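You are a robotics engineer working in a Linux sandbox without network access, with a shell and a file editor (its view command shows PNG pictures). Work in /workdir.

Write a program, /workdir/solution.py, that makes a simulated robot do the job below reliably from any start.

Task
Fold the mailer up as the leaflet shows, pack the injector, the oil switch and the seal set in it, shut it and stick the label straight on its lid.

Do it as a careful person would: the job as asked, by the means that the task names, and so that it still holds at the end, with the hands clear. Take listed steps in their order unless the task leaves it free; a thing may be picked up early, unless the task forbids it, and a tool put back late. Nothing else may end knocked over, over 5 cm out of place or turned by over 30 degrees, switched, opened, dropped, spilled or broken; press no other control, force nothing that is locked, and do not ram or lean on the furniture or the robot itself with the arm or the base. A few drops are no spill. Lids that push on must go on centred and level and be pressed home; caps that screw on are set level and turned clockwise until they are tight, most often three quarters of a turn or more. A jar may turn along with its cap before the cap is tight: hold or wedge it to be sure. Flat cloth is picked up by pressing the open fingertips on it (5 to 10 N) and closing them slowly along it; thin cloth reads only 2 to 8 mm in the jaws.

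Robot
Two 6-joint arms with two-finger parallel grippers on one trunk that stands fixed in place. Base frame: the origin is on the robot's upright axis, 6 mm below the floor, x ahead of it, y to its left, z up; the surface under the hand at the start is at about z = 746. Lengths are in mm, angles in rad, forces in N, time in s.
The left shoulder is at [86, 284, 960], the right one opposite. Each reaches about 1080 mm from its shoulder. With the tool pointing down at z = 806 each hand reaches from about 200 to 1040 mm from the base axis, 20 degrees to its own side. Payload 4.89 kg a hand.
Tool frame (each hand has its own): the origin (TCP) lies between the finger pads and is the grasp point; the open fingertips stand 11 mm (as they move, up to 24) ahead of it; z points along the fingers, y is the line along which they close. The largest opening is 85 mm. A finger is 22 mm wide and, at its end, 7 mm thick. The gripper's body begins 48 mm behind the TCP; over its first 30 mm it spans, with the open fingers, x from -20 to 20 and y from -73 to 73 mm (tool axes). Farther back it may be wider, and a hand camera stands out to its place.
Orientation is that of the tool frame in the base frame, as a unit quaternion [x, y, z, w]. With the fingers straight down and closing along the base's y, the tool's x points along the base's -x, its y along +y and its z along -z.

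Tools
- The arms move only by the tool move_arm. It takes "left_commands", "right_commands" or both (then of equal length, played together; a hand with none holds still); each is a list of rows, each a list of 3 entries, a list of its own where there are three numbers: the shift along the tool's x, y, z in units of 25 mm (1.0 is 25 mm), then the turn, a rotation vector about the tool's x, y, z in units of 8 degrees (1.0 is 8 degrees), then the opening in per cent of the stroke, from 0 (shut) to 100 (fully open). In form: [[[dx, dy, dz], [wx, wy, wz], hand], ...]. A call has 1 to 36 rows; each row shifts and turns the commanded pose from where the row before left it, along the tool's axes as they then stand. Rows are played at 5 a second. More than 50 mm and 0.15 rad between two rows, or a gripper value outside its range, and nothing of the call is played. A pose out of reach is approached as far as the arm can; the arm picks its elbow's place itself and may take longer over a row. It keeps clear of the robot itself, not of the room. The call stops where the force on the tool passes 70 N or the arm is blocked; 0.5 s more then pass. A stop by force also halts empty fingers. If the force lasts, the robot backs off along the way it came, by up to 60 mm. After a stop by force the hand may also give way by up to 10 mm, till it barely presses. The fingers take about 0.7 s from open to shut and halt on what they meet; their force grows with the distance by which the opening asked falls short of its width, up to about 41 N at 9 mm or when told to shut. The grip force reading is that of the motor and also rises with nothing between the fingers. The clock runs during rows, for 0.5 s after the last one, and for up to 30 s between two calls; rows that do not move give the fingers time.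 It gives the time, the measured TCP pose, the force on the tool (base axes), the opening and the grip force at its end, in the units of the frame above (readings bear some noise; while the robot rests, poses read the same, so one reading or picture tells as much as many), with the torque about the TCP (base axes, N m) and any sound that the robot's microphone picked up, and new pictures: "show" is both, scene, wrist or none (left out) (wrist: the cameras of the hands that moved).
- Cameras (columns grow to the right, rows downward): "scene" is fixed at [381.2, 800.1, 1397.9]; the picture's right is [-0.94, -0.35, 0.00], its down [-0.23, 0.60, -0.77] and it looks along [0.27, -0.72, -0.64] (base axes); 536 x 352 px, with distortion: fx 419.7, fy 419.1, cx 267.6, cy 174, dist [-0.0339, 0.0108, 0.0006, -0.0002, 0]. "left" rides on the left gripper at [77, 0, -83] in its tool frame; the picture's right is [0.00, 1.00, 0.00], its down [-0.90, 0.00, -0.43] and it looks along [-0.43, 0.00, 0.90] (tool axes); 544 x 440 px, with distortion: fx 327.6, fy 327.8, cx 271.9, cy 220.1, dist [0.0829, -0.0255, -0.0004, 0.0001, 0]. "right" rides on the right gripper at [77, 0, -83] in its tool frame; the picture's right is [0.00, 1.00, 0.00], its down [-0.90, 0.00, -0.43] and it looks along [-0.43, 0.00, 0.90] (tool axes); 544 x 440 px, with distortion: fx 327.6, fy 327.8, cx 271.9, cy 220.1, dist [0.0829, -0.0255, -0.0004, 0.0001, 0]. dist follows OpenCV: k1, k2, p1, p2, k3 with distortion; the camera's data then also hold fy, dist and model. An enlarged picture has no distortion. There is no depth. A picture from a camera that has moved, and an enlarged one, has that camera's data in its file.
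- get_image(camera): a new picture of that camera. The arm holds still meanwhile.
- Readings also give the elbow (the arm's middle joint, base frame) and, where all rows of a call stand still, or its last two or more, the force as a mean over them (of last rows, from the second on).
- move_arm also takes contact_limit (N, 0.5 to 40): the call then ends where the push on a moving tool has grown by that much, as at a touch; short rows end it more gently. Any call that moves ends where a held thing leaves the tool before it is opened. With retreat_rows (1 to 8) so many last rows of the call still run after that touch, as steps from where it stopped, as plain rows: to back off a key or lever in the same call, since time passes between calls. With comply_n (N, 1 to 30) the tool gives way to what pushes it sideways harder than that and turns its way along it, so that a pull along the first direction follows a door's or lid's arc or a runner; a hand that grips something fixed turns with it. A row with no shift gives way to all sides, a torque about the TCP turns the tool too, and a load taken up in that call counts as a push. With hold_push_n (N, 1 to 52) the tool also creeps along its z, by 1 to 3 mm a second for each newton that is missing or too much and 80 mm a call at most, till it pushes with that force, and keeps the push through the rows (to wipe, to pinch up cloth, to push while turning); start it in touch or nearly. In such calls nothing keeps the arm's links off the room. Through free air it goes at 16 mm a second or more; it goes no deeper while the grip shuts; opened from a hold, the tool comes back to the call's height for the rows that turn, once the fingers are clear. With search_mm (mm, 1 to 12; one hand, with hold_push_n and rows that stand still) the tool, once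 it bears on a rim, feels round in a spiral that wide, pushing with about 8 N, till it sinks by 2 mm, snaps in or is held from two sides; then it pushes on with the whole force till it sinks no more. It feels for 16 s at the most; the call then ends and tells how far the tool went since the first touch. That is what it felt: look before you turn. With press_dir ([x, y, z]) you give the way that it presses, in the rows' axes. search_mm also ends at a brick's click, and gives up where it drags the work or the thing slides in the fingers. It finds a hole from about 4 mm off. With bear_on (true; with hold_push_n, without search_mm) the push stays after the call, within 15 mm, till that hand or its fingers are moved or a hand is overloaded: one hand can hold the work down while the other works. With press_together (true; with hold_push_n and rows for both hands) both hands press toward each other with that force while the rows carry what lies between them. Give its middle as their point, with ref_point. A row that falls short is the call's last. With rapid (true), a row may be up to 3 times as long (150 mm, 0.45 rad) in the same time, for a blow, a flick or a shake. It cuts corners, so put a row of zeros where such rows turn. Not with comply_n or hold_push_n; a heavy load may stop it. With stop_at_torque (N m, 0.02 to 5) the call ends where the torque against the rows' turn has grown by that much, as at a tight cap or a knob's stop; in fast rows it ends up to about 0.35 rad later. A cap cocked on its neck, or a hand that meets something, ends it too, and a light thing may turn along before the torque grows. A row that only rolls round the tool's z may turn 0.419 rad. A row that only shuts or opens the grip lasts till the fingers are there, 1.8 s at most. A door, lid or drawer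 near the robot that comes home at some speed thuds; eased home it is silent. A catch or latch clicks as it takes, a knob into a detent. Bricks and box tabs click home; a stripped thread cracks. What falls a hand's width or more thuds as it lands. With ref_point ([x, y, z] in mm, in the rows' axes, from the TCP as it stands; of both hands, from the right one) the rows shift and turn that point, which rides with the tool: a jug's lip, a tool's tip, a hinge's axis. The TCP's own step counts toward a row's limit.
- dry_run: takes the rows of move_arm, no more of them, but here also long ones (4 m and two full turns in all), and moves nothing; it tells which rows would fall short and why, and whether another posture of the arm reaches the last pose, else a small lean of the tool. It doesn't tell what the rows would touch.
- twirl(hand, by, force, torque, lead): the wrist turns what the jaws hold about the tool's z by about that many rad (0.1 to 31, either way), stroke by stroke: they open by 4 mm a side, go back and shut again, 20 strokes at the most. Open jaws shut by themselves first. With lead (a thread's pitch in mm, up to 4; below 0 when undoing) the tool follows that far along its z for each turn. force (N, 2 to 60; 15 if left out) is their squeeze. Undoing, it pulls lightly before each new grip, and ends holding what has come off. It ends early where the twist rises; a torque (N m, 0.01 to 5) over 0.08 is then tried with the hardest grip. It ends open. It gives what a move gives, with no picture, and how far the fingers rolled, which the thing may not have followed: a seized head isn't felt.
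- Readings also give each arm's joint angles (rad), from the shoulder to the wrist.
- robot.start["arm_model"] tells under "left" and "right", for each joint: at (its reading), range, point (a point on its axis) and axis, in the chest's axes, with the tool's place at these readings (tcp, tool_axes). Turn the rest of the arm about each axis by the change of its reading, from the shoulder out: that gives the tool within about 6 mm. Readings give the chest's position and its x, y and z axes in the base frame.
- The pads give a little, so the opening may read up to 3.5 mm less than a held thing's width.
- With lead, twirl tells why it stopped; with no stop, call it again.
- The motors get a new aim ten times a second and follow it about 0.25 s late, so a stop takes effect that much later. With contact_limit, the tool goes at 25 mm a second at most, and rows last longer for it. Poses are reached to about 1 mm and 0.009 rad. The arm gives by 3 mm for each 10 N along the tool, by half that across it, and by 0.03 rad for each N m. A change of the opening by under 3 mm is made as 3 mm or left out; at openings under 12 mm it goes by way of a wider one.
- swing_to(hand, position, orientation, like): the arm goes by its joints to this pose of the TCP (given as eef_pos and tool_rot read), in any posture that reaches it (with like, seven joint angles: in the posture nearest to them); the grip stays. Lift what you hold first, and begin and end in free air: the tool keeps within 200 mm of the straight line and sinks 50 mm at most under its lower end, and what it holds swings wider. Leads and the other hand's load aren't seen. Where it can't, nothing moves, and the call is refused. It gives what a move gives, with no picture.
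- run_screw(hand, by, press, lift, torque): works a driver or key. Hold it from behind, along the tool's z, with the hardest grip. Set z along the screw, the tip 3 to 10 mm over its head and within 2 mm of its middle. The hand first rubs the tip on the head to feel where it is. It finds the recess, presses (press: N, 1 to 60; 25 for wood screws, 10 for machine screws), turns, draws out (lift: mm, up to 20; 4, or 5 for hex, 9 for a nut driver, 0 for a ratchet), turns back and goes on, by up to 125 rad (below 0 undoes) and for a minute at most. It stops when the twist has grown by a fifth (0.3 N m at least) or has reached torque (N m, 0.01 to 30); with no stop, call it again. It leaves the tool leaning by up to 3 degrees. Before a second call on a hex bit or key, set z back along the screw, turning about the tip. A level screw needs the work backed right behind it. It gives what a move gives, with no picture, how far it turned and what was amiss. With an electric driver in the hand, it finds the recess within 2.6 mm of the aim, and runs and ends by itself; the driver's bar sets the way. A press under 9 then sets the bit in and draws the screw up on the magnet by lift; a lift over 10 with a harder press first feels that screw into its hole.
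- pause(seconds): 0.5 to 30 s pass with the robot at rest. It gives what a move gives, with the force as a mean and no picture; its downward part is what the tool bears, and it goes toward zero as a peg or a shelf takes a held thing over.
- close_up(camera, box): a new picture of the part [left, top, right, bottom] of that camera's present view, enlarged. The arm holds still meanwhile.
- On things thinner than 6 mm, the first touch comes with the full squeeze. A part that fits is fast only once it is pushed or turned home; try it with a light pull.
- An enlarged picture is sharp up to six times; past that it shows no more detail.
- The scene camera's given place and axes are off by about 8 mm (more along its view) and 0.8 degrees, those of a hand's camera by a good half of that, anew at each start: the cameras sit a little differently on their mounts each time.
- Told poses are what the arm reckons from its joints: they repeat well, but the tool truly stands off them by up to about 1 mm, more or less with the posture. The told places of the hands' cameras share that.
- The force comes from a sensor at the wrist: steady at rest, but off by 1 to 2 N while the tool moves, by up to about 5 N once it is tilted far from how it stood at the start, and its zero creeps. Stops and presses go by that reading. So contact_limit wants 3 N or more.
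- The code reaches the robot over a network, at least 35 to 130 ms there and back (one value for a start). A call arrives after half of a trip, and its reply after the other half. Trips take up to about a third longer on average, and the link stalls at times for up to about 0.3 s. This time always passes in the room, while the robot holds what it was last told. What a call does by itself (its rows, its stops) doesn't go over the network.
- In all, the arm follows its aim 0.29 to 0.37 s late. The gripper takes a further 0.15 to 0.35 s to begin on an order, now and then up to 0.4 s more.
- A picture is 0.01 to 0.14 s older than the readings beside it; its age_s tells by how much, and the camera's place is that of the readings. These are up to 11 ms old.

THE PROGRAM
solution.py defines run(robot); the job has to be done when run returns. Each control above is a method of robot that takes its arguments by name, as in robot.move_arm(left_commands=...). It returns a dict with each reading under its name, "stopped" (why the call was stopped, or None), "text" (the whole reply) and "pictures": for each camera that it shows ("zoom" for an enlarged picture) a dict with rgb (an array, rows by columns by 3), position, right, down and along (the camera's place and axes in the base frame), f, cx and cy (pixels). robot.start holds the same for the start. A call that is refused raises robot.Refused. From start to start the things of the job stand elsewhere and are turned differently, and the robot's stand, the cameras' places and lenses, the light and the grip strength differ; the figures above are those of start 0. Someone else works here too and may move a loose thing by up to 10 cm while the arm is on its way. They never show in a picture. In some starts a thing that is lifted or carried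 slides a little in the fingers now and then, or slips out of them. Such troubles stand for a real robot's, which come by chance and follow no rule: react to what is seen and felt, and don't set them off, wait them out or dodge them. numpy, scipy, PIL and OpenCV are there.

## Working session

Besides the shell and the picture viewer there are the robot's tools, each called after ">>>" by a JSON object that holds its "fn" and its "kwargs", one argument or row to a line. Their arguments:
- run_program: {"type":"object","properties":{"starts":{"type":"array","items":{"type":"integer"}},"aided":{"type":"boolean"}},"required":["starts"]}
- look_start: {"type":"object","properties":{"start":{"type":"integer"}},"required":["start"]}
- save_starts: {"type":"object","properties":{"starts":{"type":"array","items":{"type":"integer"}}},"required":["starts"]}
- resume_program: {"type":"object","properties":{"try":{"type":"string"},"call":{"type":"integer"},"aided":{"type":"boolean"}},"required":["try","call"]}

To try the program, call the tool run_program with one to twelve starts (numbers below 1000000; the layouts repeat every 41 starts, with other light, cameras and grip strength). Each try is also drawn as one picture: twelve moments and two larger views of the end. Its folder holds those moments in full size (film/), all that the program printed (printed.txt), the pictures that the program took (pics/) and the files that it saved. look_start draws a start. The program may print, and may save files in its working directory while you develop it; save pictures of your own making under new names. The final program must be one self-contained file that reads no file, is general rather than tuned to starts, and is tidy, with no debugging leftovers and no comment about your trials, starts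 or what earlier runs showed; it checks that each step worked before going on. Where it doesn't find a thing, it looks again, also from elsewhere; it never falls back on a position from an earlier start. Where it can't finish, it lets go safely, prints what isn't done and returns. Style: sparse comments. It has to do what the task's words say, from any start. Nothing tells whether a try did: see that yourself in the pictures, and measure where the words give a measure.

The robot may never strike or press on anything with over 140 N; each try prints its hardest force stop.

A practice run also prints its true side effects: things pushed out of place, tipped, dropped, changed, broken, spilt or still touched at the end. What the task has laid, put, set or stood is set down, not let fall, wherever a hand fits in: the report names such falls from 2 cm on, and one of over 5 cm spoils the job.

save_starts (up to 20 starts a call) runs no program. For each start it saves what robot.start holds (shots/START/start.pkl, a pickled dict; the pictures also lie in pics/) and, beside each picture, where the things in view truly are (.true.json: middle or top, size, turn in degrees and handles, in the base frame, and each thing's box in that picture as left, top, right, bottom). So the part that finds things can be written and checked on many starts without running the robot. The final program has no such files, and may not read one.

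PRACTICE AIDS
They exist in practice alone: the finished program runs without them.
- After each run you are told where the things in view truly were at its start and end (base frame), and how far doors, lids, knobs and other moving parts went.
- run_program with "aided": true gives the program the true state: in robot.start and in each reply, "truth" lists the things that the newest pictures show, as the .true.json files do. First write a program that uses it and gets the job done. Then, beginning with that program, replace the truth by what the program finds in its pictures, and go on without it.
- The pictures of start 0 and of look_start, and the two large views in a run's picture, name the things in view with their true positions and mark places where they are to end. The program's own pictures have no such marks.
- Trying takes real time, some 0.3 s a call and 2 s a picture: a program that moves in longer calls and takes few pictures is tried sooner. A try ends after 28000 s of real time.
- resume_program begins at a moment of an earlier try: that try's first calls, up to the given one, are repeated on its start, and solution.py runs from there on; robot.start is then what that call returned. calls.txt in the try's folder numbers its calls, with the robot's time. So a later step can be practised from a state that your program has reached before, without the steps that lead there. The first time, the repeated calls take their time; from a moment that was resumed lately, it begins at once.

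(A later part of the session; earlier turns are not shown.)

View /tmp/a.png

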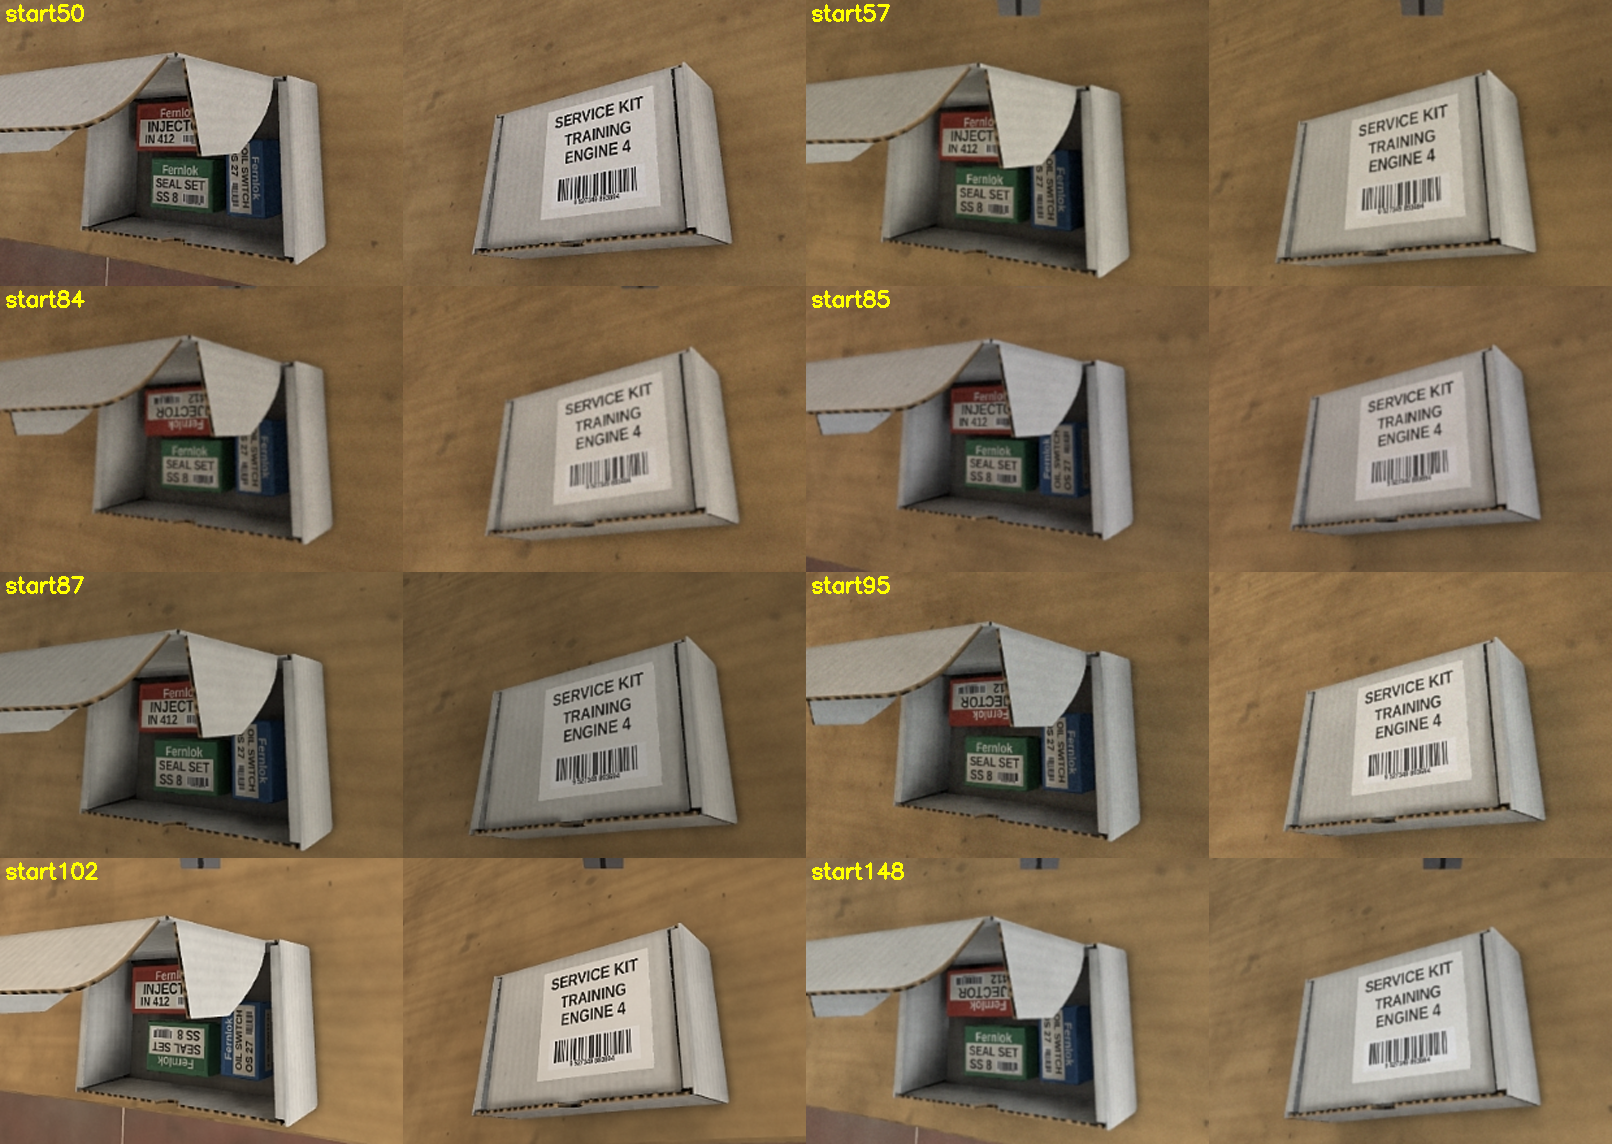

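>>> {"fn": "run_program", "kwargs": {
  "starts": [26,27,28,29,30,31,32,33,34,35]
}}

```text
start 26: the program ran to its end; ended at 455 s after 212 calls; force stops 0; side effects: none; picture: runs/059_start26/film.png
truly, at the start (base frame, mm): mailer middle [657.0, -31.0, 740.0], turned 133.0 degrees; injector middle [799.0, 291.0, 750.0], turned -172.0 degrees; mailer inside top [654.0, -33.0, 742.0], turned 133.0 degrees; oil switch middle [559.0, 369.0, 755.0], turned 84.0 degrees; seal set middle [599.0, 279.0, 750.0], turned -131.0 degrees; label middle [667.0, -337.0, 814.0], turned -91.0 degrees; mailer back wall middle [589.0, -94.0, 740.0], turned to -0.0 degrees (shut 90.0, open 0.0); mailer lid middle [523.0, -155.0, 740.0], turned to -0.0 degrees (shut 90.0, open 0.0); mailer right lid wing middle [444.0, -72.0, 740.0], turned to 0.0 degrees (shut 90.0, open 0.0); mailer right back ear middle [503.0, 0.0, 740.0], turned to 0.0 degrees (shut 90.0, open 0.0); mailer tuck flap middle [460.0, -215.0, 740.0], turned to -0.0 degrees (shut 90.0, open 0.0); mailer left lid wing middle [601.0, -240.0, 740.0], turned to 0.0 degrees (shut 90.0, open 0.0); mailer left back ear middle [677.0, -186.0, 740.0], turned to 0.0 degrees (shut 90.0, open 0.0); mailer right outer wall middle [565.0, 67.0, 740.0], turned to 0.0 degrees (shut 90.0, open 0.0); mailer left outer wall middle [748.0, -129.0, 740.0], turned to 0.0 degrees (shut 90.0, open 0.0); mailer right wall top middle [542.0, 92.0, 740.0], turned to 0.0 degrees (shut 90.0, open 0.0)
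truly, at the end (base frame, mm): mailer middle [739.0, -70.0, 740.0], turned -49.0 degrees; injector middle [753.0, -40.0, 753.0], turned 131.0 degrees; mailer inside top [742.0, -67.0, 742.0], turned -49.0 degrees; oil switch middle [606.0, 89.0, 755.0], turned 0.0 degrees; seal set middle [666.0, 336.0, 750.0], turned -131.0 degrees; label middle [667.0, -337.0, 814.0], turned -91.0 degrees; mailer left lid wing middle [712.0, 58.0, 862.0], turned to -0.2 degrees (shut 90.0, open 0.0); mailer left wall top middle [673.0, 6.0, 801.0], turned to 92.1 degrees (shut 90.0, open 0.0); mailer tuck flap middle [788.0, -27.0, 948.0], turned to 1.0 degrees (shut 90.0, open 0.0); mailer left outer wall middle [671.0, 8.0, 771.0], turned to 89.5 degrees (shut 90.0, open 0.0); mailer left inner wall middle [675.0, 3.0, 771.0], turned to 87.2 degrees (shut 90.0, open 0.0); mailer lid middle [787.0, -28.0, 861.0], turned to -0.7 degrees (shut 90.0, open 0.0); mailer back wall middle [785.0, -29.0, 771.0], turned to 89.3 degrees (shut 90.0, open 0.0); mailer front wall middle [692.0, -111.0, 770.0], turned to 89.4 degrees (shut 90.0, open 0.0); mailer right lid wing middle [862.0, -114.0, 862.0], turned to 0.0 degrees (shut 90.0, open 0.0); mailer right wall top middle [805.0, -145.0, 801.0], turned to 90.0 degrees (shut 90.0, open 0.0)
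truly, parts that move: mailer back wall turns from 90 (shut) to 0 (open) degrees: -0 at the start, -0.6 to 146.1 on the way, 89.3 at the end; mailer lid turns from 90 (shut) to 0 (open) degrees: -0 at the start, -2.6 to 11 on the way, -0.7 at the end; mailer right lid wing turns from 90 (shut) to 0 (open) degrees: 0 at the start, 0 to 0 on the way, 0 at the end; mailer right back ear turns from 90 (shut) to 0 (open) degrees: 0 at the start, -23.2 to 152.6 on the way, 89.5 at the end; mailer tuck flap turns from 90 (shut) to 0 (open) degrees: -0 at the start, -0 to 1.1 on the way, 1 at the end; mailer left lid wing turns from 90 (shut) to 0 (open) degrees: 0 at the start, -0.2 to 0.1 on the way, -0.2 at the end; mailer left back ear turns from 90 (shut) to 0 (open) degrees: 0 at the start, -23.2 to 154.3 on the way, 89.5 at the end; mailer right outer wall turns from 90 (shut) to 0 (open) degrees: 0 at the start, -0.6 to 90.4 on the way, 89.5 at the end
Stopped: the mailer is not as expected. Not done: packing the cartons, folding the wings, folding the tuck flap, shutting the lid, sticking on the label.

start 27: the program ran to its end; ended at 134 s after 69 calls; force stops 0; side effects: none; picture: runs/059_start27/film.png
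truly, at the start (base frame, mm): mailer middle [745.0, 158.0, 740.0], turned -84.0 degrees; injector middle [957.0, 548.0, 749.0], turned 146.0 degrees; mailer inside top [749.0, 159.0, 741.0], turned -84.0 degrees; oil switch middle [946.0, 392.0, 754.0], turned 94.0 degrees; seal set middle [707.0, 469.0, 749.0], turned -134.0 degrees; label middle [934.0, -92.0, 813.0], turned -59.0 degrees; mailer right front ear middle [668.0, 22.0, 740.0], turned to -0.0 degrees (shut 90.0, open 0.0); mailer right inner wall middle [766.0, -42.0, 740.0], turned to 0.0 degrees (shut 90.0, open 0.0); mailer right wall top middle [762.0, -9.0, 740.0], turned to 0.0 degrees (shut 90.0, open 0.0); mailer right outer wall middle [759.0, 25.0, 740.0], turned to 0.0 degrees (shut 90.0, open 0.0); mailer front wall middle [653.0, 149.0, 740.0], turned to 0.0 degrees (shut 90.0, open 0.0); mailer left inner wall middle [724.0, 358.0, 740.0], turned to 0.0 degrees (shut 90.0, open 0.0); mailer right back ear middle [848.0, 41.0, 740.0], turned to 0.0 degrees (shut 90.0, open 0.0); mailer left wall top middle [727.0, 325.0, 740.0], turned to 0.0 degrees (shut 90.0, open 0.0); mailer left front ear middle [641.0, 275.0, 740.0], turned to -0.0 degrees (shut 90.0, open 0.0); mailer left outer wall middle [731.0, 291.0, 740.0], turned to 0.0 degrees (shut 90.0, open 0.0)
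truly, at the end (base frame, mm): mailer middle [582.0, 329.0, 740.0], turned -88.0 degrees; injector middle [909.0, 548.0, 749.0], turned 146.0 degrees; mailer inside top [586.0, 329.0, 742.0], turned -88.0 degrees; oil switch middle [813.0, 617.0, 754.0], turned 94.0 degrees; seal set middle [723.0, 612.0, 749.0], turned -134.0 degrees; label middle [934.0, -92.0, 813.0], turned -59.0 degrees; mailer right lid wing middle [770.0, 220.0, 740.0], turned to 0.0 degrees (shut 90.0, open 0.0); mailer tuck flap middle [851.0, 338.0, 740.0], turned to 0.0 degrees (shut 90.0, open 0.0); mailer lid middle [765.0, 335.0, 740.0], turned to 0.0 degrees (shut 90.0, open 0.0); mailer front wall middle [491.0, 326.0, 740.0], turned to -0.5 degrees (shut 90.0, open 0.0); mailer right back ear middle [677.0, 205.0, 740.0], turned to 0.0 degrees (shut 90.0, open 0.0); mailer left front ear middle [487.0, 453.0, 739.0], turned to -0.6 degrees (shut 90.0, open 0.0); mailer right front ear middle [496.0, 198.0, 740.0], turned to 0.0 degrees (shut 90.0, open 0.0); mailer back wall middle [674.0, 332.0, 740.0], turned to -0.0 degrees (shut 90.0, open 0.0); mailer left outer wall middle [578.0, 463.0, 740.0], turned to 0.0 degrees (shut 90.0, open 0.0); mailer right outer wall middle [587.0, 195.0, 740.0], turned to -0.0 degrees (shut 90.0, open 0.0)
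truly, parts that move: mailer right front ear turns from 90 (shut) to 0 (open) degrees: -0 at the start, -0 to -0 on the way, 0 at the end; mailer right inner wall turns from 90 (shut) to 0 (open) degrees: 0 at the start, 0 to 0 on the way, 0 at the end; mailer right wall top turns from 90 (shut) to 0 (open) degrees: 0 at the start, 0 to 0 on the way, 0 at the end; mailer right outer wall turns from 90 (shut) to 0 (open) degrees: 0 at the start, 0 to 0 on the way, -0 at the end; mailer front wall turns from 90 (shut) to 0 (open) degrees: 0 at the start, -0.5 to 0 on the way, -0.5 at the end; mailer left inner wall turns from 90 (shut) to 0 (open) degrees: 0 at the start, 0 to 0 on the way, 0 at the end; mailer right back ear turns from 90 (shut) to 0 (open) degrees: 0 at the start, 0 to 0 on the way, 0 at the end; mailer left wall top turns from 90 (shut) to 0 (open) degrees: 0 at the start, 0 to 0 on the way, 0 at the end
Stopped: a pose is out of reach. Not done: raising the back wall, raising the front wall, rolling in the right wall, rolling in the left wall, packing the cartons, folding the wings, folding the tuck flap, shutting the lid, sticking on the label.
The right hand is not clear: a pose is out of reach.

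start 28: the program ran to its end; ended at 685 s after 302 calls; force stops 0; side effects: none; picture: runs/059_start28/film.png
truly, at the start (base frame, mm): mailer middle [579.0, -95.0, 745.0], turned -95.0 degrees; injector middle [585.0, 312.0, 754.0], turned -103.0 degrees; oil switch middle [636.0, 201.0, 759.0], turned 62.0 degrees; seal set middle [714.0, 105.0, 754.0], turned -12.0 degrees; label middle [756.0, -391.0, 818.0], turned -73.0 degrees; label feeder middle [792.0, -381.0, 781.0], turned -73.0 degrees; mailer right lid wing middle [753.0, -224.0, 745.0], turned to 0.0 degrees (shut 90.0, open 0.0); mailer right back ear middle [659.0, -229.0, 745.0], turned to 0.0 degrees (shut 90.0, open 0.0); mailer right inner wall middle [563.0, -295.0, 745.0], turned to 0.0 degrees (shut 90.0, open 0.0); mailer right wall top middle [565.0, -262.0, 745.0], turned to 0.0 degrees (shut 90.0, open 0.0); mailer right outer wall middle [568.0, -228.0, 745.0], turned to 0.0 degrees (shut 90.0, open 0.0); mailer lid middle [761.0, -110.0, 745.0], turned to -0.0 degrees (shut 90.0, open 0.0); mailer back wall middle [671.0, -102.0, 745.0], turned to -0.0 degrees (shut 90.0, open 0.0); mailer tuck flap middle [847.0, -117.0, 745.0], turned to -0.0 degrees (shut 90.0, open 0.0); mailer left inner wall middle [596.0, 106.0, 745.0], turned to 0.0 degrees (shut 90.0, open 0.0); leaflet middle [1052.0, -176.0, 876.0], turned -99.0 degrees
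truly, at the end (base frame, mm): label middle [620.0, -60.0, 805.0], turned -93.0 degrees; mailer left wall top middle [623.0, 61.0, 805.0], turned to 94.4 degrees (shut 90.0, open 0.0); mailer right wall top middle [613.0, -139.0, 806.0], turned to 89.1 degrees (shut 90.0, open 0.0); mailer left lid wing middle [624.0, 52.0, 781.0], turned to 92.4 degrees (shut 90.0, open 0.0); mailer right lid wing middle [614.0, -130.0, 781.0], turned to 93.0 degrees (shut 90.0, open 0.0); mailer left outer wall middle [624.0, 64.0, 775.0], turned to 89.6 degrees (shut 90.0, open 0.0); mailer right outer wall middle [613.0, -143.0, 775.0], turned to 89.5 degrees (shut 90.0, open 0.0); mailer left inner wall middle [623.0, 57.0, 775.0], turned to 84.9 degrees (shut 90.0, open 0.0); mailer right inner wall middle [613.0, -135.0, 776.0], turned to 90.2 degrees (shut 90.0, open 0.0); mailer lid middle [619.0, -39.0, 803.0], turned to 91.5 degrees (shut 90.0, open 0.0); mailer front wall middle [556.0, -36.0, 775.0], turned to 89.5 degrees (shut 90.0, open 0.0); mailer tuck flap middle [560.0, -36.0, 774.0], turned to 88.1 degrees (shut 90.0, open 0.0); mailer back wall middle [679.0, -42.0, 775.0], turned to 90.7 degrees (shut 90.0, open 0.0); label feeder middle [792.0, -381.0, 781.0], turned -73.0 degrees
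truly, parts that move: mailer right lid wing turns from 90 (shut) to 0 (open) degrees: 0 at the start, 0 to 157.6 on the way, 93 at the end; mailer right back ear turns from 90 (shut) to 0 (open) degrees: 0 at the start, -24 to 154.7 on the way, 89.5 at the end; mailer right inner wall turns from 90 (shut) to 0 (open) degrees: 0 at the start, 0 to 116 on the way, 90.2 at the end; mailer right wall top turns from 90 (shut) to 0 (open) degrees: 0 at the start, 0 to 94 on the way, 89.1 at the end; mailer right outer wall turns from 90 (shut) to 0 (open) degrees: 0 at the start, 0 to 90.6 on the way, 89.5 at the end; mailer lid turns from 90 (shut) to 0 (open) degrees: -0 at the start, -1.6 to 91.5 on the way, 91.5 at the end; mailer back wall turns from 90 (shut) to 0 (open) degrees: -0 at the start, -0.6 to 146.4 on the way, 90.7 at the end; mailer tuck flap turns from 90 (shut) to 0 (open) degrees: -0 at the start, -0.3 to 121.3 on the way, 88.1 at the end
The mailer is folded, packed, shut and labelled.

start 29: the program ran to its end; ended at 630 s after 285 calls; force stops 0; side effects: none; picture: runs/059_start29/film.png
truly, at the start (base frame, mm): mailer middle [575.0, 103.0, 746.0], turned -90.0 degrees; injector middle [675.0, 445.0, 755.0], turned -59.0 degrees; mailer inside top [579.0, 103.0, 747.0], turned -90.0 degrees; oil switch middle [860.0, 371.0, 760.0], turned -142.0 degrees; seal set middle [507.0, 425.0, 755.0], turned -21.0 degrees; label middle [851.0, -211.0, 819.0], turned -103.0 degrees; mailer right inner wall middle [577.0, -98.0, 746.0], turned to 0.0 degrees (shut 90.0, open 0.0); mailer right wall top middle [576.0, -65.0, 746.0], turned to 0.0 degrees (shut 90.0, open 0.0); mailer right outer wall middle [576.0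, -31.0, 746.0], turned to 0.0 degrees (shut 90.0, open 0.0); mailer left inner wall middle [574.0, 304.0, 746.0], turned to 0.0 degrees (shut 90.0, open 0.0); mailer right front ear middle [485.0, -25.0, 746.0], turned to -0.0 degrees (shut 90.0, open 0.0); mailer left wall top middle [574.0, 271.0, 746.0], turned to 0.0 degrees (shut 90.0, open 0.0); mailer right back ear middle [667.0, -24.0, 746.0], turned to 0.0 degrees (shut 90.0, open 0.0); mailer left outer wall middle [574.0, 237.0, 746.0], turned to 0.0 degrees (shut 90.0, open 0.0); mailer left back ear middle [665.0, 231.0, 746.0], turned to 0.0 degrees (shut 90.0, open 0.0); mailer left front ear middle [484.0, 230.0, 746.0], turned to -0.0 degrees (shut 90.0, open 0.0)
truly, at the end (base frame, mm): label middle [622.0, 47.0, 806.0], turned -84.0 degrees; mailer right wall top middle [627.0, -31.0, 807.0], turned to 87.4 degrees (shut 90.0, open 0.0); mailer left wall top middle [608.0, 169.0, 807.0], turned to 94.0 degrees (shut 90.0, open 0.0); mailer right lid wing middle [627.0, -21.0, 782.0], turned to 92.9 degrees (shut 90.0, open 0.0); mailer left lid wing middle [609.0, 160.0, 782.0], turned to 93.0 degrees (shut 90.0, open 0.0); mailer right outer wall middle [627.0, -34.0, 777.0], turned to 89.6 degrees (shut 90.0, open 0.0); mailer left outer wall middle [607.0, 172.0, 777.0], turned to 89.6 degrees (shut 90.0, open 0.0); mailer right inner wall middle [627.0, -27.0, 777.0], turned to 91.9 degrees (shut 90.0, open 0.0); mailer left inner wall middle [608.0, 165.0, 776.0], turned to 85.3 degrees (shut 90.0, open 0.0); mailer lid middle [618.0, 69.0, 804.0], turned to 91.5 degrees (shut 90.0, open 0.0); mailer front wall middle [556.0, 63.0, 776.0], turned to 89.5 degrees (shut 90.0, open 0.0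); mailer tuck flap middle [559.0, 64.0, 775.0], turned to 88.1 degrees (shut 90.0, open 0.0); mailer back wall middle [678.0, 75.0, 776.0], turned to 90.7 degrees (shut 90.0, open 0.0); label feeder middle [887.0, -219.0, 782.0], turned -103.0 degrees
truly, parts that move: mailer right inner wall turns from 90 (shut) to 0 (open) degrees: 0 at the start, 0 to 117.8 on the way, 91.9 at the end; mailer right wall top turns from 90 (shut) to 0 (open) degrees: 0 at the start, 0 to 92.6 on the way, 87.4 at the end; mailer right outer wall turns from 90 (shut) to 0 (open) degrees: 0 at the start, 0 to 90.9 on the way, 89.6 at the end; mailer left inner wall turns from 90 (shut) to 0 (open) degrees: 0 at the start, 0 to 109.5 on the way, 85.3 at the end; mailer right front ear turns from 90 (shut) to 0 (open) degrees: -0 at the start, -27.9 to 153.5 on the way, 89.5 at the end; mailer left wall top turns from 90 (shut) to 0 (open) degrees: 0 at the start, -0.4 to 98.2 on the way, 94 at the end; mailer right back ear turns from 90 (shut) to 0 (open) degrees: 0 at the start, -22.1 to 153.6 on the way, 89.5 at the end; mailer left outer wall turns from 90 (shut) to 0 (open) degrees: 0 at the start, 0 to 90.3 on the way, 89.6 at the end
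The mailer is folded, packed, shut and labelled.

start 30: the program ran to its end; ended at 624 s after 283 calls; force stops 0; side effects: none; picture: runs/059_start30/film.png
truly, at the start (base frame, mm): mailer middle [572.0, 107.0, 744.0], turned -113.0 degrees; injector middle [665.0, 444.0, 754.0], turned 143.0 degrees; mailer inside top [576.0, 105.0, 746.0], turned -113.0 degrees; oil switch middle [504.0, 522.0, 759.0], turned -89.0 degrees; seal set middle [542.0, 418.0, 754.0], turned 47.0 degrees; label middle [793.0, -182.0, 818.0], turned -104.0 degrees; mailer right outer wall middle [520.0, -17.0, 744.0], turned to 0.0 degrees (shut 90.0, open 0.0); mailer right back ear middle [606.0, -46.0, 744.0], turned to 0.0 degrees (shut 90.0, open 0.0); mailer right wall top middle [507.0, -48.0, 744.0], turned to 0.0 degrees (shut 90.0, open 0.0); mailer right inner wall middle [494.0, -79.0, 744.0], turned to 0.0 degrees (shut 90.0, open 0.0); mailer back wall middle [657.0, 71.0, 744.0], turned to -0.0 degrees (shut 90.0, open 0.0); mailer right front ear middle [439.0, 25.0, 744.0], turned to -0.0 degrees (shut 90.0, open 0.0); mailer right lid wing middle [697.0, -70.0, 744.0], turned to 0.0 degrees (shut 90.0, open 0.0); mailer front wall middle [488.0, 142.0, 744.0], turned to 0.0 degrees (shut 90.0, open 0.0); mailer left front ear middle [538.0, 259.0, 744.0], turned to -0.0 degrees (shut 90.0, open 0.0); mailer lid middle [740.0, 36.0, 744.0], turned to -0.0 degrees (shut 90.0, open 0.0)
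truly, at the end (base frame, mm): label middle [622.0, 88.0, 805.0], turned -89.0 degrees; mailer right wall top middle [623.0, 10.0, 806.0], turned to 86.5 degrees (shut 90.0, open 0.0); mailer left wall top middle [612.0, 210.0, 805.0], turned to 94.5 degrees (shut 90.0, open 0.0); mailer right lid wing middle [623.0, 19.0, 781.0], turned to 91.4 degrees (shut 90.0, open 0.0); mailer left lid wing middle [613.0, 201.0, 781.0], turned to 93.3 degrees (shut 90.0, open 0.0); mailer right outer wall middle [623.0, 7.0, 775.0], turned to 89.6 degrees (shut 90.0, open 0.0); mailer left outer wall middle [612.0, 213.0, 775.0], turned to 89.6 degrees (shut 90.0, open 0.0); mailer right inner wall middle [622.0, 14.0, 776.0], turned to 92.8 degrees (shut 90.0, open 0.0); mailer left inner wall middle [613.0, 206.0, 775.0], turned to 84.8 degrees (shut 90.0, open 0.0); mailer lid middle [618.0, 110.0, 803.0], turned to 91.5 degrees (shut 90.0, open 0.0); mailer front wall middle [556.0, 107.0, 775.0], turned to 89.4 degrees (shut 90.0, open 0.0); mailer tuck flap middle [559.0, 107.0, 774.0], turned to 88.1 degrees (shut 90.0, open 0.0); mailer back wall middle [679.0, 113.0, 775.0], turned to 90.7 degrees (shut 90.0, open 0.0); label feeder middle [829.0, -190.0, 780.0], turned -104.0 degrees
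truly, parts that move: mailer right outer wall turns from 90 (shut) to 0 (open) degrees: 0 at the start, 0 to 90.4 on the way, 89.6 at the end; mailer right back ear turns from 90 (shut) to 0 (open) degrees: 0 at the start, -23.1 to 153.4 on the way, 89.5 at the end; mailer right wall top turns from 90 (shut) to 0 (open) degrees: 0 at the start, 0 to 92.2 on the way, 86.5 at the end; mailer right inner wall turns from 90 (shut) to 0 (open) degrees: 0 at the start, 0 to 119.1 on the way, 92.8 at the end; mailer back wall turns from 90 (shut) to 0 (open) degrees: -0 at the start, -0.6 to 146.1 on the way, 90.7 at the end; mailer right front ear turns from 90 (shut) to 0 (open) degrees: -0 at the start, -27.9 to 152.4 on the way, 89.5 at the end; mailer right lid wing turns from 90 (shut) to 0 (open) degrees: 0 at the start, 0 to 155.2 on the way, 91.4 at the end; mailer front wall turns from 90 (shut) to 0 (open) degrees: 0 at the start, -0.1 to 146.3 on the way, 89.4 at the end
The mailer is folded, packed, shut and labelled.

start 31: the program ran to its end; ended at 569 s after 259 calls; force stops 0; side effects: none; picture: runs/059_start31/film.png
truly, at the start (base frame, mm): mailer middle [693.0, 138.0, 746.0], turned -75.0 degrees; injector middle [842.0, 542.0, 755.0], turned 91.0 degrees; mailer inside top [697.0, 139.0, 747.0], turned -75.0 degrees; oil switch middle [755.0, 573.0, 760.0], turned -101.0 degrees; seal set middle [648.0, 499.0, 755.0], turned 30.0 degrees; label middle [932.0, -107.0, 819.0], turned -89.0 degrees; mailer right front ear middle [638.0, -8.0, 746.0], turned to -0.0 degrees (shut 90.0, open 0.0); mailer front wall middle [604.0, 114.0, 746.0], turned to 0.0 degrees (shut 90.0, open 0.0); mailer right outer wall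 middle [728.0, 9.0, 746.0], turned to 0.0 degrees (shut 90.0, open 0.0); mailer right wall top middle [736.0, -24.0, 746.0], turned to 0.0 degrees (shut 90.0, open 0.0); mailer right inner wall middle [745.0, -56.0, 746.0], turned to 0.0 degrees (shut 90.0, open 0.0); mailer right back ear middle [813.0, 39.0, 746.0], turned to 0.0 degrees (shut 90.0, open 0.0); mailer left front ear middle [572.0, 238.0, 746.0], turned to -0.0 degrees (shut 90.0, open 0.0); mailer back wall middle [782.0, 162.0, 746.0], turned to -0.0 degrees (shut 90.0, open 0.0); mailer left inner wall middle [640.0, 333.0, 746.0], turned to 0.0 degrees (shut 90.0, open 0.0); mailer left outer wall middle [658.0, 268.0, 746.0], turned to 0.0 degrees (shut 90.0, open 0.0)
truly, at the end (base frame, mm): mailer middle [640.0, 155.0, 746.0], turned -83.0 degrees; injector middle [666.0, 184.0, 758.0], turned 97.0 degrees; mailer inside top [644.0, 156.0, 747.0], turned -83.0 degrees; oil switch middle [632.0, 100.0, 763.0], turned -173.0 degrees; seal set middle [614.0, 172.0, 758.0], turned 97.0 degrees; label middle [932.0, -107.0, 819.0], turned -89.0 degrees; mailer tuck flap middle [684.0, 160.0, 947.0], turned to 42.9 degrees (shut 90.0, open 0.0); mailer left lid wing middle [669.0, 250.0, 868.0], turned to 93.2 degrees (shut 90.0, open 0.0); mailer right lid wing middle [690.0, 68.0, 868.0], turned to 90.3 degrees (shut 90.0, open 0.0); mailer lid middle [702.0, 162.0, 867.0], turned to -0.3 degrees (shut 90.0, open 0.0); mailer left wall top middle [628.0, 255.0, 807.0], turned to 93.9 degrees (shut 90.0, open 0.0); mailer right wall top middle [652.0, 56.0, 807.0], turned to 83.8 degrees (shut 90.0, open 0.0); mailer left outer wall middle [628.0, 258.0, 777.0], turned to 89.6 degrees (shut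 90.0, open 0.0); mailer left inner wall middle [629.0, 251.0, 776.0], turned to 85.4 degrees (shut 90.0, open 0.0); mailer left front ear middle [594.0, 251.0, 775.0], turned to 89.5 degrees (shut 90.0, open 0.0); mailer right back ear middle [686.0, 60.0, 775.0], turned to 89.5 degrees (shut 90.0, open 0.0)
truly, parts that move: mailer right front ear turns from 90 (shut) to 0 (open) degrees: -0 at the start, -17.4 to 153 on the way, 89.5 at the end; mailer front wall turns from 90 (shut) to 0 (open) degrees: 0 at the start, -0.3 to 142.6 on the way, 89.5 at the end; mailer right outer wall turns from 90 (shut) to 0 (open) degrees: 0 at the start, 0 to 90.5 on the way, 89.6 at the end; mailer right wall top turns from 90 (shut) to 0 (open) degrees: 0 at the start, 0 to 90 on the way, 83.8 at the end; mailer right inner wall turns from 90 (shut) to 0 (open) degrees: 0 at the start, 0 to 121.6 on the way, 95.5 at the end; mailer right back ear turns from 90 (shut) to 0 (open) degrees: 0 at the start, -20.7 to 150.7 on the way, 89.5 at the end; mailer left front ear turns from 90 (shut) to 0 (open) degrees: -0 at the start, -17.4 to 156.4 on the way, 89.5 at the end; mailer back wall turns from 90 (shut) to 0 (open) degrees: -0 at the start, -0.8 to 145.2 on the way, 89.8 at the end
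Stopped: a pose is out of reach. Not done: shutting the lid, sticking on the label.

start 32: the program ran to its end; ended at 664 s after 287 calls; force stops 0; side effects: none; picture: runs/059_start32/film.png
truly, at the start (base frame, mm): mailer middle [776.0, 158.0, 745.0], turned -174.0 degrees; injector middle [795.0, 478.0, 755.0], turned 83.0 degrees; mailer inside top [777.0, 154.0, 747.0], turned -174.0 degrees; oil switch middle [830.0, 348.0, 760.0], turned -132.0 degrees; seal set middle [583.0, 407.0, 755.0], turned -138.0 degrees; label middle [836.0, -275.0, 819.0], turned -84.0 degrees; mailer right lid wing middle [681.0, -36.0, 745.0], turned to 0.0 degrees (shut 90.0, open 0.0); mailer right back ear middle [659.0, 55.0, 745.0], turned to 0.0 degrees (shut 90.0, open 0.0); mailer right front ear middle [640.0, 236.0, 745.0], turned to -0.0 degrees (shut 90.0, open 0.0); mailer right inner wall middle [576.0, 138.0, 745.0], turned to 0.0 degrees (shut 90.0, open 0.0); mailer tuck flap middle [804.0, -110.0, 745.0], turned to -0.0 degrees (shut 90.0, open 0.0); mailer right wall top middle [609.0, 141.0, 745.0], turned to 0.0 degrees (shut 90.0, open 0.0); mailer lid middle [795.0, -23.0, 745.0], turned to -0.0 degrees (shut 90.0, open 0.0); mailer right outer wall middle [643.0, 145.0, 745.0], turned to 0.0 degrees (shut 90.0, open 0.0); mailer back wall middle [786.0, 67.0, 745.0], turned to -0.0 degrees (shut 90.0, open 0.0)
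truly, at the end (base frame, mm): label middle [641.0, -21.0, 806.0], turned -85.0 degrees; mailer left wall top middle [627.0, 98.0, 806.0], turned to 93.5 degrees (shut 90.0, open 0.0); mailer right wall top middle [645.0, -102.0, 807.0], turned to 87.0 degrees (shut 90.0, open 0.0); mailer left lid wing middle [628.0, 88.0, 781.0], turned to 93.2 degrees (shut 90.0, open 0.0); mailer left outer wall middle [626.0, 101.0, 776.0], turned to 89.6 degrees (shut 90.0, open 0.0); mailer right lid wing middle [645.0, -93.0, 781.0], turned to 92.7 degrees (shut 90.0, open 0.0); mailer right outer wall middle [646.0, -105.0, 776.0], turned to 89.6 degrees (shut 90.0, open 0.0); mailer left inner wall middle [627.0, 94.0, 776.0], turned to 85.9 degrees (shut 90.0, open 0.0); mailer right inner wall middle [645.0, -98.0, 777.0], turned to 92.4 degrees (shut 90.0, open 0.0); mailer lid middle [637.0, -2.0, 804.0], turned to 91.5 degrees (shut 90.0, open 0.0); mailer front wall middle [575.0, -8.0, 776.0], turned to 89.5 degrees (shut 90.0, open 0.0); mailer tuck flap middle [578.0, -8.0, 775.0], turned to 88.1 degrees (shut 90.0, open 0.0); mailer back wall middle [697.0, 4.0, 776.0], turned to 90.7 degrees (shut 90.0, open 0.0); label feeder middle [873.0, -271.0, 781.0], turned -84.0 degrees
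truly, parts that move: mailer right lid wing turns from 90 (shut) to 0 (open) degrees: 0 at the start, 0 to 157.2 on the way, 92.7 at the end; mailer right back ear turns from 90 (shut) to 0 (open) degrees: 0 at the start, -16.2 to 153.6 on the way, 89.5 at the end; mailer right front ear turns from 90 (shut) to 0 (open) degrees: -0 at the start, -27.9 to 150.6 on the way, 89.5 at the end; mailer right inner wall turns from 90 (shut) to 0 (open) degrees: 0 at the start, 0 to 121.5 on the way, 92.4 at the end; mailer tuck flap turns from 90 (shut) to 0 (open) degrees: -0 at the start, -0 to 118.8 on the way, 88.1 at the end; mailer right wall top turns from 90 (shut) to 0 (open) degrees: 0 at the start, 0 to 92.3 on the way, 87 at the end; mailer lid turns from 90 (shut) to 0 (open) degrees: -0 at the start, -2.8 to 91.5 on the way, 91.5 at the end; mailer right outer wall turns from 90 (shut) to 0 (open) degrees: 0 at the start, 0 to 90.4 on the way, 89.6 at the end
The mailer is folded, packed, shut and labelled.

start 33: the program ran to its end; ended at 711 s after 320 calls; force stops 0; side effects: none; picture: runs/059_start33/film.png
truly, at the start (base frame, mm): mailer middle [852.0, -37.0, 748.0], turned 136.0 degrees; injector middle [945.0, 318.0, 758.0], turned -46.0 degrees; mailer inside top [849.0, -40.0, 750.0], turned 136.0 degrees; oil switch middle [895.0, 207.0, 763.0], turned -84.0 degrees; seal set middle [724.0, 227.0, 758.0], turned -12.0 degrees; label middle [809.0, -363.0, 822.0], turned -92.0 degrees; mailer tuck flap middle [664.0, -229.0, 748.0], turned to -0.0 degrees (shut 90.0, open 0.0); mailer right lid wing middle [642.0, -88.0, 748.0], turned to 0.0 degrees (shut 90.0, open 0.0); mailer lid middle [724.0, -167.0,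 748.0], turned to -0.0 degrees (shut 90.0, open 0.0); mailer right inner wall middle [709.0, 104.0, 748.0], turned to 0.0 degrees (shut 90.0, open 0.0); mailer left lid wing middle [806.0, -248.0, 748.0], turned to 0.0 degrees (shut 90.0, open 0.0); mailer right wall top middle [732.0, 80.0, 748.0], turned to 0.0 degrees (shut 90.0, open 0.0); mailer back wall middle [788.0, -103.0, 748.0], turned to -0.0 degrees (shut 90.0, open 0.0); label feeder middle [846.0, -364.0, 784.0], turned -92.0 degrees; mailer right back ear middle [698.0, -13.0, 748.0], turned to 0.0 degrees (shut 90.0, open 0.0); mailer right outer wall middle [756.0, 57.0, 748.0], turned to 0.0 degrees (shut 90.0, open 0.0)
truly, at the end (base frame, mm): label middle [667.0, -52.0, 809.0], turned -91.0 degrees; mailer right wall top middle [662.0, -132.0, 810.0], turned to 85.5 degrees (shut 90.0, open 0.0); mailer left wall top middle [667.0, 69.0, 809.0], turned to 91.9 degrees (shut 90.0, open 0.0); mailer right lid wing middle [663.0, -122.0, 784.0], turned to 93.1 degrees (shut 90.0, open 0.0); mailer left lid wing middle [667.0, 60.0, 784.0], turned to 90.7 degrees (shut 90.0, open 0.0); mailer right outer wall middle [662.0, -135.0, 779.0], turned to 89.6 degrees (shut 90.0, open 0.0); mailer left outer wall middle [667.0, 72.0, 779.0], turned to 89.6 degrees (shut 90.0, open 0.0); mailer right inner wall middle [662.0, -128.0, 780.0], turned to 93.8 degrees (shut 90.0, open 0.0); mailer left inner wall middle [667.0, 65.0, 779.0], turned to 87.4 degrees (shut 90.0, open 0.0); mailer lid middle [665.0, -32.0, 807.0], turned to 91.5 degrees (shut 90.0, open 0.0); mailer front wall middle [603.0, -30.0, 779.0], turned to 89.5 degrees (shut 90.0, open 0.0); mailer tuck flap middle [606.0, -30.0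, 778.0], turned to 88.1 degrees (shut 90.0, open 0.0); mailer back wall middle [725.0, -33.0, 779.0], turned to 90.7 degrees (shut 90.0, open 0.0); label feeder middle [846.0, -364.0, 784.0], turned -92.0 degrees
truly, parts that move: mailer tuck flap turns from 90 (shut) to 0 (open) degrees: -0 at the start, -0.3 to 120.2 on the way, 88.1 at the end; mailer right lid wing turns from 90 (shut) to 0 (open) degrees: 0 at the start, 0 to 158.4 on the way, 93.1 at the end; mailer lid turns from 90 (shut) to 0 (open) degrees: -0 at the start, -2.5 to 91.5 on the way, 91.5 at the end; mailer right inner wall turns from 90 (shut) to 0 (open) degrees: 0 at the start, 0 to 121.3 on the way, 93.8 at the end; mailer left lid wing turns from 90 (shut) to 0 (open) degrees: 0 at the start, 0 to 154.1 on the way, 90.7 at the end; mailer right wall top turns from 90 (shut) to 0 (open) degrees: 0 at the start, 0 to 90.8 on the way, 85.5 at the end; mailer back wall turns from 90 (shut) to 0 (open) degrees: -0 at the start, -0.6 to 145.4 on the way, 90.7 at the end; mailer right back ear turns from 90 (shut) to 0 (open) degrees: 0 at the start, -21.2 to 151.8 on the way, 89.5 at the end
The mailer is folded, packed, shut and labelled.

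start 34: the program ran to its end; ended at 650 s after 292 calls; force stops 0; side effects: none; picture: runs/059_start34/film.png
truly, at the start (base frame, mm): mailer middle [682.0, -55.0, 744.0], turned -82.0 degrees; injector middle [863.0, 190.0, 754.0], turned -167.0 degrees; mailer inside top [686.0, -54.0, 746.0], turned -82.0 degrees; oil switch middle [720.0, 264.0, 759.0], turned 0.0 degrees; seal set middle [840.0, 293.0, 754.0], turned -174.0 degrees; label middle [723.0, -424.0, 818.0], turned -89.0 degrees; mailer right inner wall middle [709.0, -254.0, 744.0], turned to 0.0 degrees (shut 90.0, open 0.0); mailer right wall top middle [704.0, -221.0, 744.0], turned to 0.0 degrees (shut 90.0, open 0.0); label feeder middle [760.0, -424.0, 780.0], turned -89.0 degrees; mailer right outer wall middle [700.0, -188.0, 744.0], turned to 0.0 degrees (shut 90.0, open 0.0); mailer right front ear middle [609.0, -193.0, 744.0], turned to -0.0 degrees (shut 90.0, open 0.0); mailer right back ear middle [789.0, -169.0, 744.0], turned to 0.0 degrees (shut 90.0, open 0.0); mailer right lid wing middle [879.0, -144.0, 744.0], turned to 0.0 degrees (shut 90.0, open 0.0); mailer front wall middle [591.0, -67.0, 744.0], turned to 0.0 degrees (shut 90.0, open 0.0); mailer back wall middle [773.0, -43.0, 744.0], turned to -0.0 degrees (shut 90.0, open 0.0); mailer left inner wall middle [656.0, 144.0, 744.0], turned to 0.0 degrees (shut 90.0, open 0.0)
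truly, at the end (base frame, mm): label middle [636.0, -56.0, 805.0], turned -93.0 degrees; mailer right wall top middle [628.0, -135.0, 805.0], turned to 86.4 degrees (shut 90.0, open 0.0); mailer left wall top middle [636.0, 65.0, 805.0], turned to 93.7 degrees (shut 90.0, open 0.0); mailer left lid wing middle [636.0, 56.0, 780.0], turned to 92.4 degrees (shut 90.0, open 0.0); mailer right lid wing middle [629.0, -126.0, 780.0], turned to 91.8 degrees (shut 90.0, open 0.0); mailer left outer wall middle [636.0, 68.0, 775.0], turned to 89.6 degrees (shut 90.0, open 0.0); mailer right outer wall middle [628.0, -139.0, 775.0], turned to 89.6 degrees (shut 90.0, open 0.0); mailer right inner wall middle [628.0, -132.0, 776.0], turned to 92.9 degrees (shut 90.0, open 0.0); mailer left inner wall middle [636.0, 61.0, 775.0], turned to 85.6 degrees (shut 90.0, open 0.0); mailer lid middle [633.0, -35.0, 803.0], turned to 91.5 degrees (shut 90.0, open 0.0); mailer front wall middle [570.0, -33.0, 774.0], turned to 89.5 degrees (shut 90.0, open 0.0); mailer tuck flap middle [573.0, -33.0, 773.0], turned to 88.1 degrees (shut 90.0, open 0.0); mailer back wall middle [693.0, -37.0, 775.0], turned to 90.7 degrees (shut 90.0, open 0.0); label feeder middle [760.0, -424.0, 780.0], turned -89.0 degrees
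truly, parts that move: mailer right inner wall turns from 90 (shut) to 0 (open) degrees: 0 at the start, 0 to 122.1 on the way, 92.9 at the end; mailer right wall top turns from 90 (shut) to 0 (open) degrees: 0 at the start, 0 to 92.2 on the way, 86.4 at the end; mailer right outer wall turns from 90 (shut) to 0 (open) degrees: 0 at the start, 0 to 90.5 on the way, 89.6 at the end; mailer right front ear turns from 90 (shut) to 0 (open) degrees: -0 at the start, -27.9 to 151.1 on the way, 89.5 at the end; mailer right back ear turns from 90 (shut) to 0 (open) degrees: 0 at the start, -17 to 153 on the way, 89.5 at the end; mailer right lid wing turns from 90 (shut) to 0 (open) degrees: 0 at the start, 0 to 155.8 on the way, 91.8 at the end; mailer front wall turns from 90 (shut) to 0 (open) degrees: 0 at the start, -0.2 to 146.7 on the way, 89.5 at the end; mailer back wall turns from 90 (shut) to 0 (open) degrees: -0 at the start, -0.7 to 143.7 on the way, 90.7 at the end
The mailer is folded, packed, shut and labelled.

start 35: the program ran to its end; ended at 638 s after 288 calls; force stops 0; side effects: none; picture: runs/059_start35/film.png
truly, at the start (base frame, mm): mailer middle [691.0, 162.0, 737.0], turned -132.0 degrees; injector middle [765.0, 514.0, 746.0], turned -37.0 degrees; mailer inside top [694.0, 160.0, 738.0], turned -132.0 degrees; oil switch middle [595.0, 409.0, 751.0], turned -49.0 degrees; seal set middle [922.0, 445.0, 746.0], turned 107.0 degrees; label middle [686.0, -292.0, 810.0], turned -56.0 degrees; mailer right inner wall middle [557.0, 13.0, 737.0], turned to 0.0 degrees (shut 90.0, open 0.0); mailer right wall top middle [579.0, 38.0, 737.0], turned to 0.0 degrees (shut 90.0, open 0.0); mailer right outer wall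 middle [602.0, 63.0, 737.0], turned to 0.0 degrees (shut 90.0, open 0.0); mailer right back ear middle [673.0, 7.0, 737.0], turned to 0.0 degrees (shut 90.0, open 0.0); mailer right front ear middle [539.0, 128.0, 737.0], turned to -0.0 degrees (shut 90.0, open 0.0); mailer right lid wing middle [751.0, -46.0, 737.0], turned to 0.0 degrees (shut 90.0, open 0.0); mailer front wall middle [623.0, 224.0, 737.0], turned to 0.0 degrees (shut 90.0, open 0.0); mailer left front ear middle [709.0, 318.0, 737.0], turned to -0.0 degrees (shut 90.0, open 0.0); mailer back wall middle [760.0, 101.0, 737.0], turned to -0.0 degrees (shut 90.0, open 0.0); label feeder middle [716.0, -271.0, 773.0], turned -56.0 degrees
truly, at the end (base frame, mm): label middle [635.0, 29.0, 797.0], turned -87.0 degrees; mailer right wall top middle [636.0, -51.0, 798.0], turned to 86.0 degrees (shut 90.0, open 0.0); mailer left wall top middle [627.0, 149.0, 797.0], turned to 94.4 degrees (shut 90.0, open 0.0); mailer right lid wing middle [636.0, -42.0, 773.0], turned to 90.9 degrees (shut 90.0, open 0.0); mailer left lid wing middle [628.0, 140.0, 773.0], turned to 93.7 degrees (shut 90.0, open 0.0); mailer right outer wall middle [636.0, -54.0, 767.0], turned to 89.6 degrees (shut 90.0, open 0.0); mailer left outer wall middle [627.0, 153.0, 767.0], turned to 89.6 degrees (shut 90.0, open 0.0); mailer right inner wall middle [636.0, -47.0, 768.0], turned to 93.3 degrees (shut 90.0, open 0.0); mailer left inner wall middle [627.0, 145.0, 767.0], turned to 84.9 degrees (shut 90.0, open 0.0); mailer lid middle [632.0, 49.0, 795.0], turned to 91.5 degrees (shut 90.0, open 0.0); label feeder middle [716.0, -271.0, 773.0], turned -56.0 degrees; mailer front wall middle [570.0, 46.0, 767.0], turned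 to 89.5 degrees (shut 90.0, open 0.0); mailer tuck flap middle [573.0, 46.0, 766.0], turned to 88.1 degrees (shut 90.0, open 0.0); mailer back wall middle [692.0, 52.0, 767.0], turned to 90.7 degrees (shut 90.0, open 0.0)
truly, parts that move: mailer right inner wall turns from 90 (shut) to 0 (open) degrees: 0 at the start, 0 to 121.8 on the way, 93.3 at the end; mailer right wall top turns from 90 (shut) to 0 (open) degrees: 0 at the start, 0 to 92.1 on the way, 86 at the end; mailer right outer wall turns from 90 (shut) to 0 (open) degrees: 0 at the start, 0 to 90.4 on the way, 89.6 at the end; mailer right back ear turns from 90 (shut) to 0 (open) degrees: 0 at the start, -20.6 to 152.6 on the way, 89.5 at the end; mailer right front ear turns from 90 (shut) to 0 (open) degrees: -0 at the start, -25.1 to 152.7 on the way, 89.5 at the end; mailer right lid wing turns from 90 (shut) to 0 (open) degrees: 0 at the start, 0 to 154.7 on the way, 90.9 at the end; mailer front wall turns from 90 (shut) to 0 (open) degrees: 0 at the start, -0.1 to 145.4 on the way, 89.5 at the end; mailer left front ear turns from 90 (shut) to 0 (open) degrees: -0 at the start, -25.1 to 156 on the way, 89.5 at the end
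The mailer is folded, packed, shut and labelled.
```

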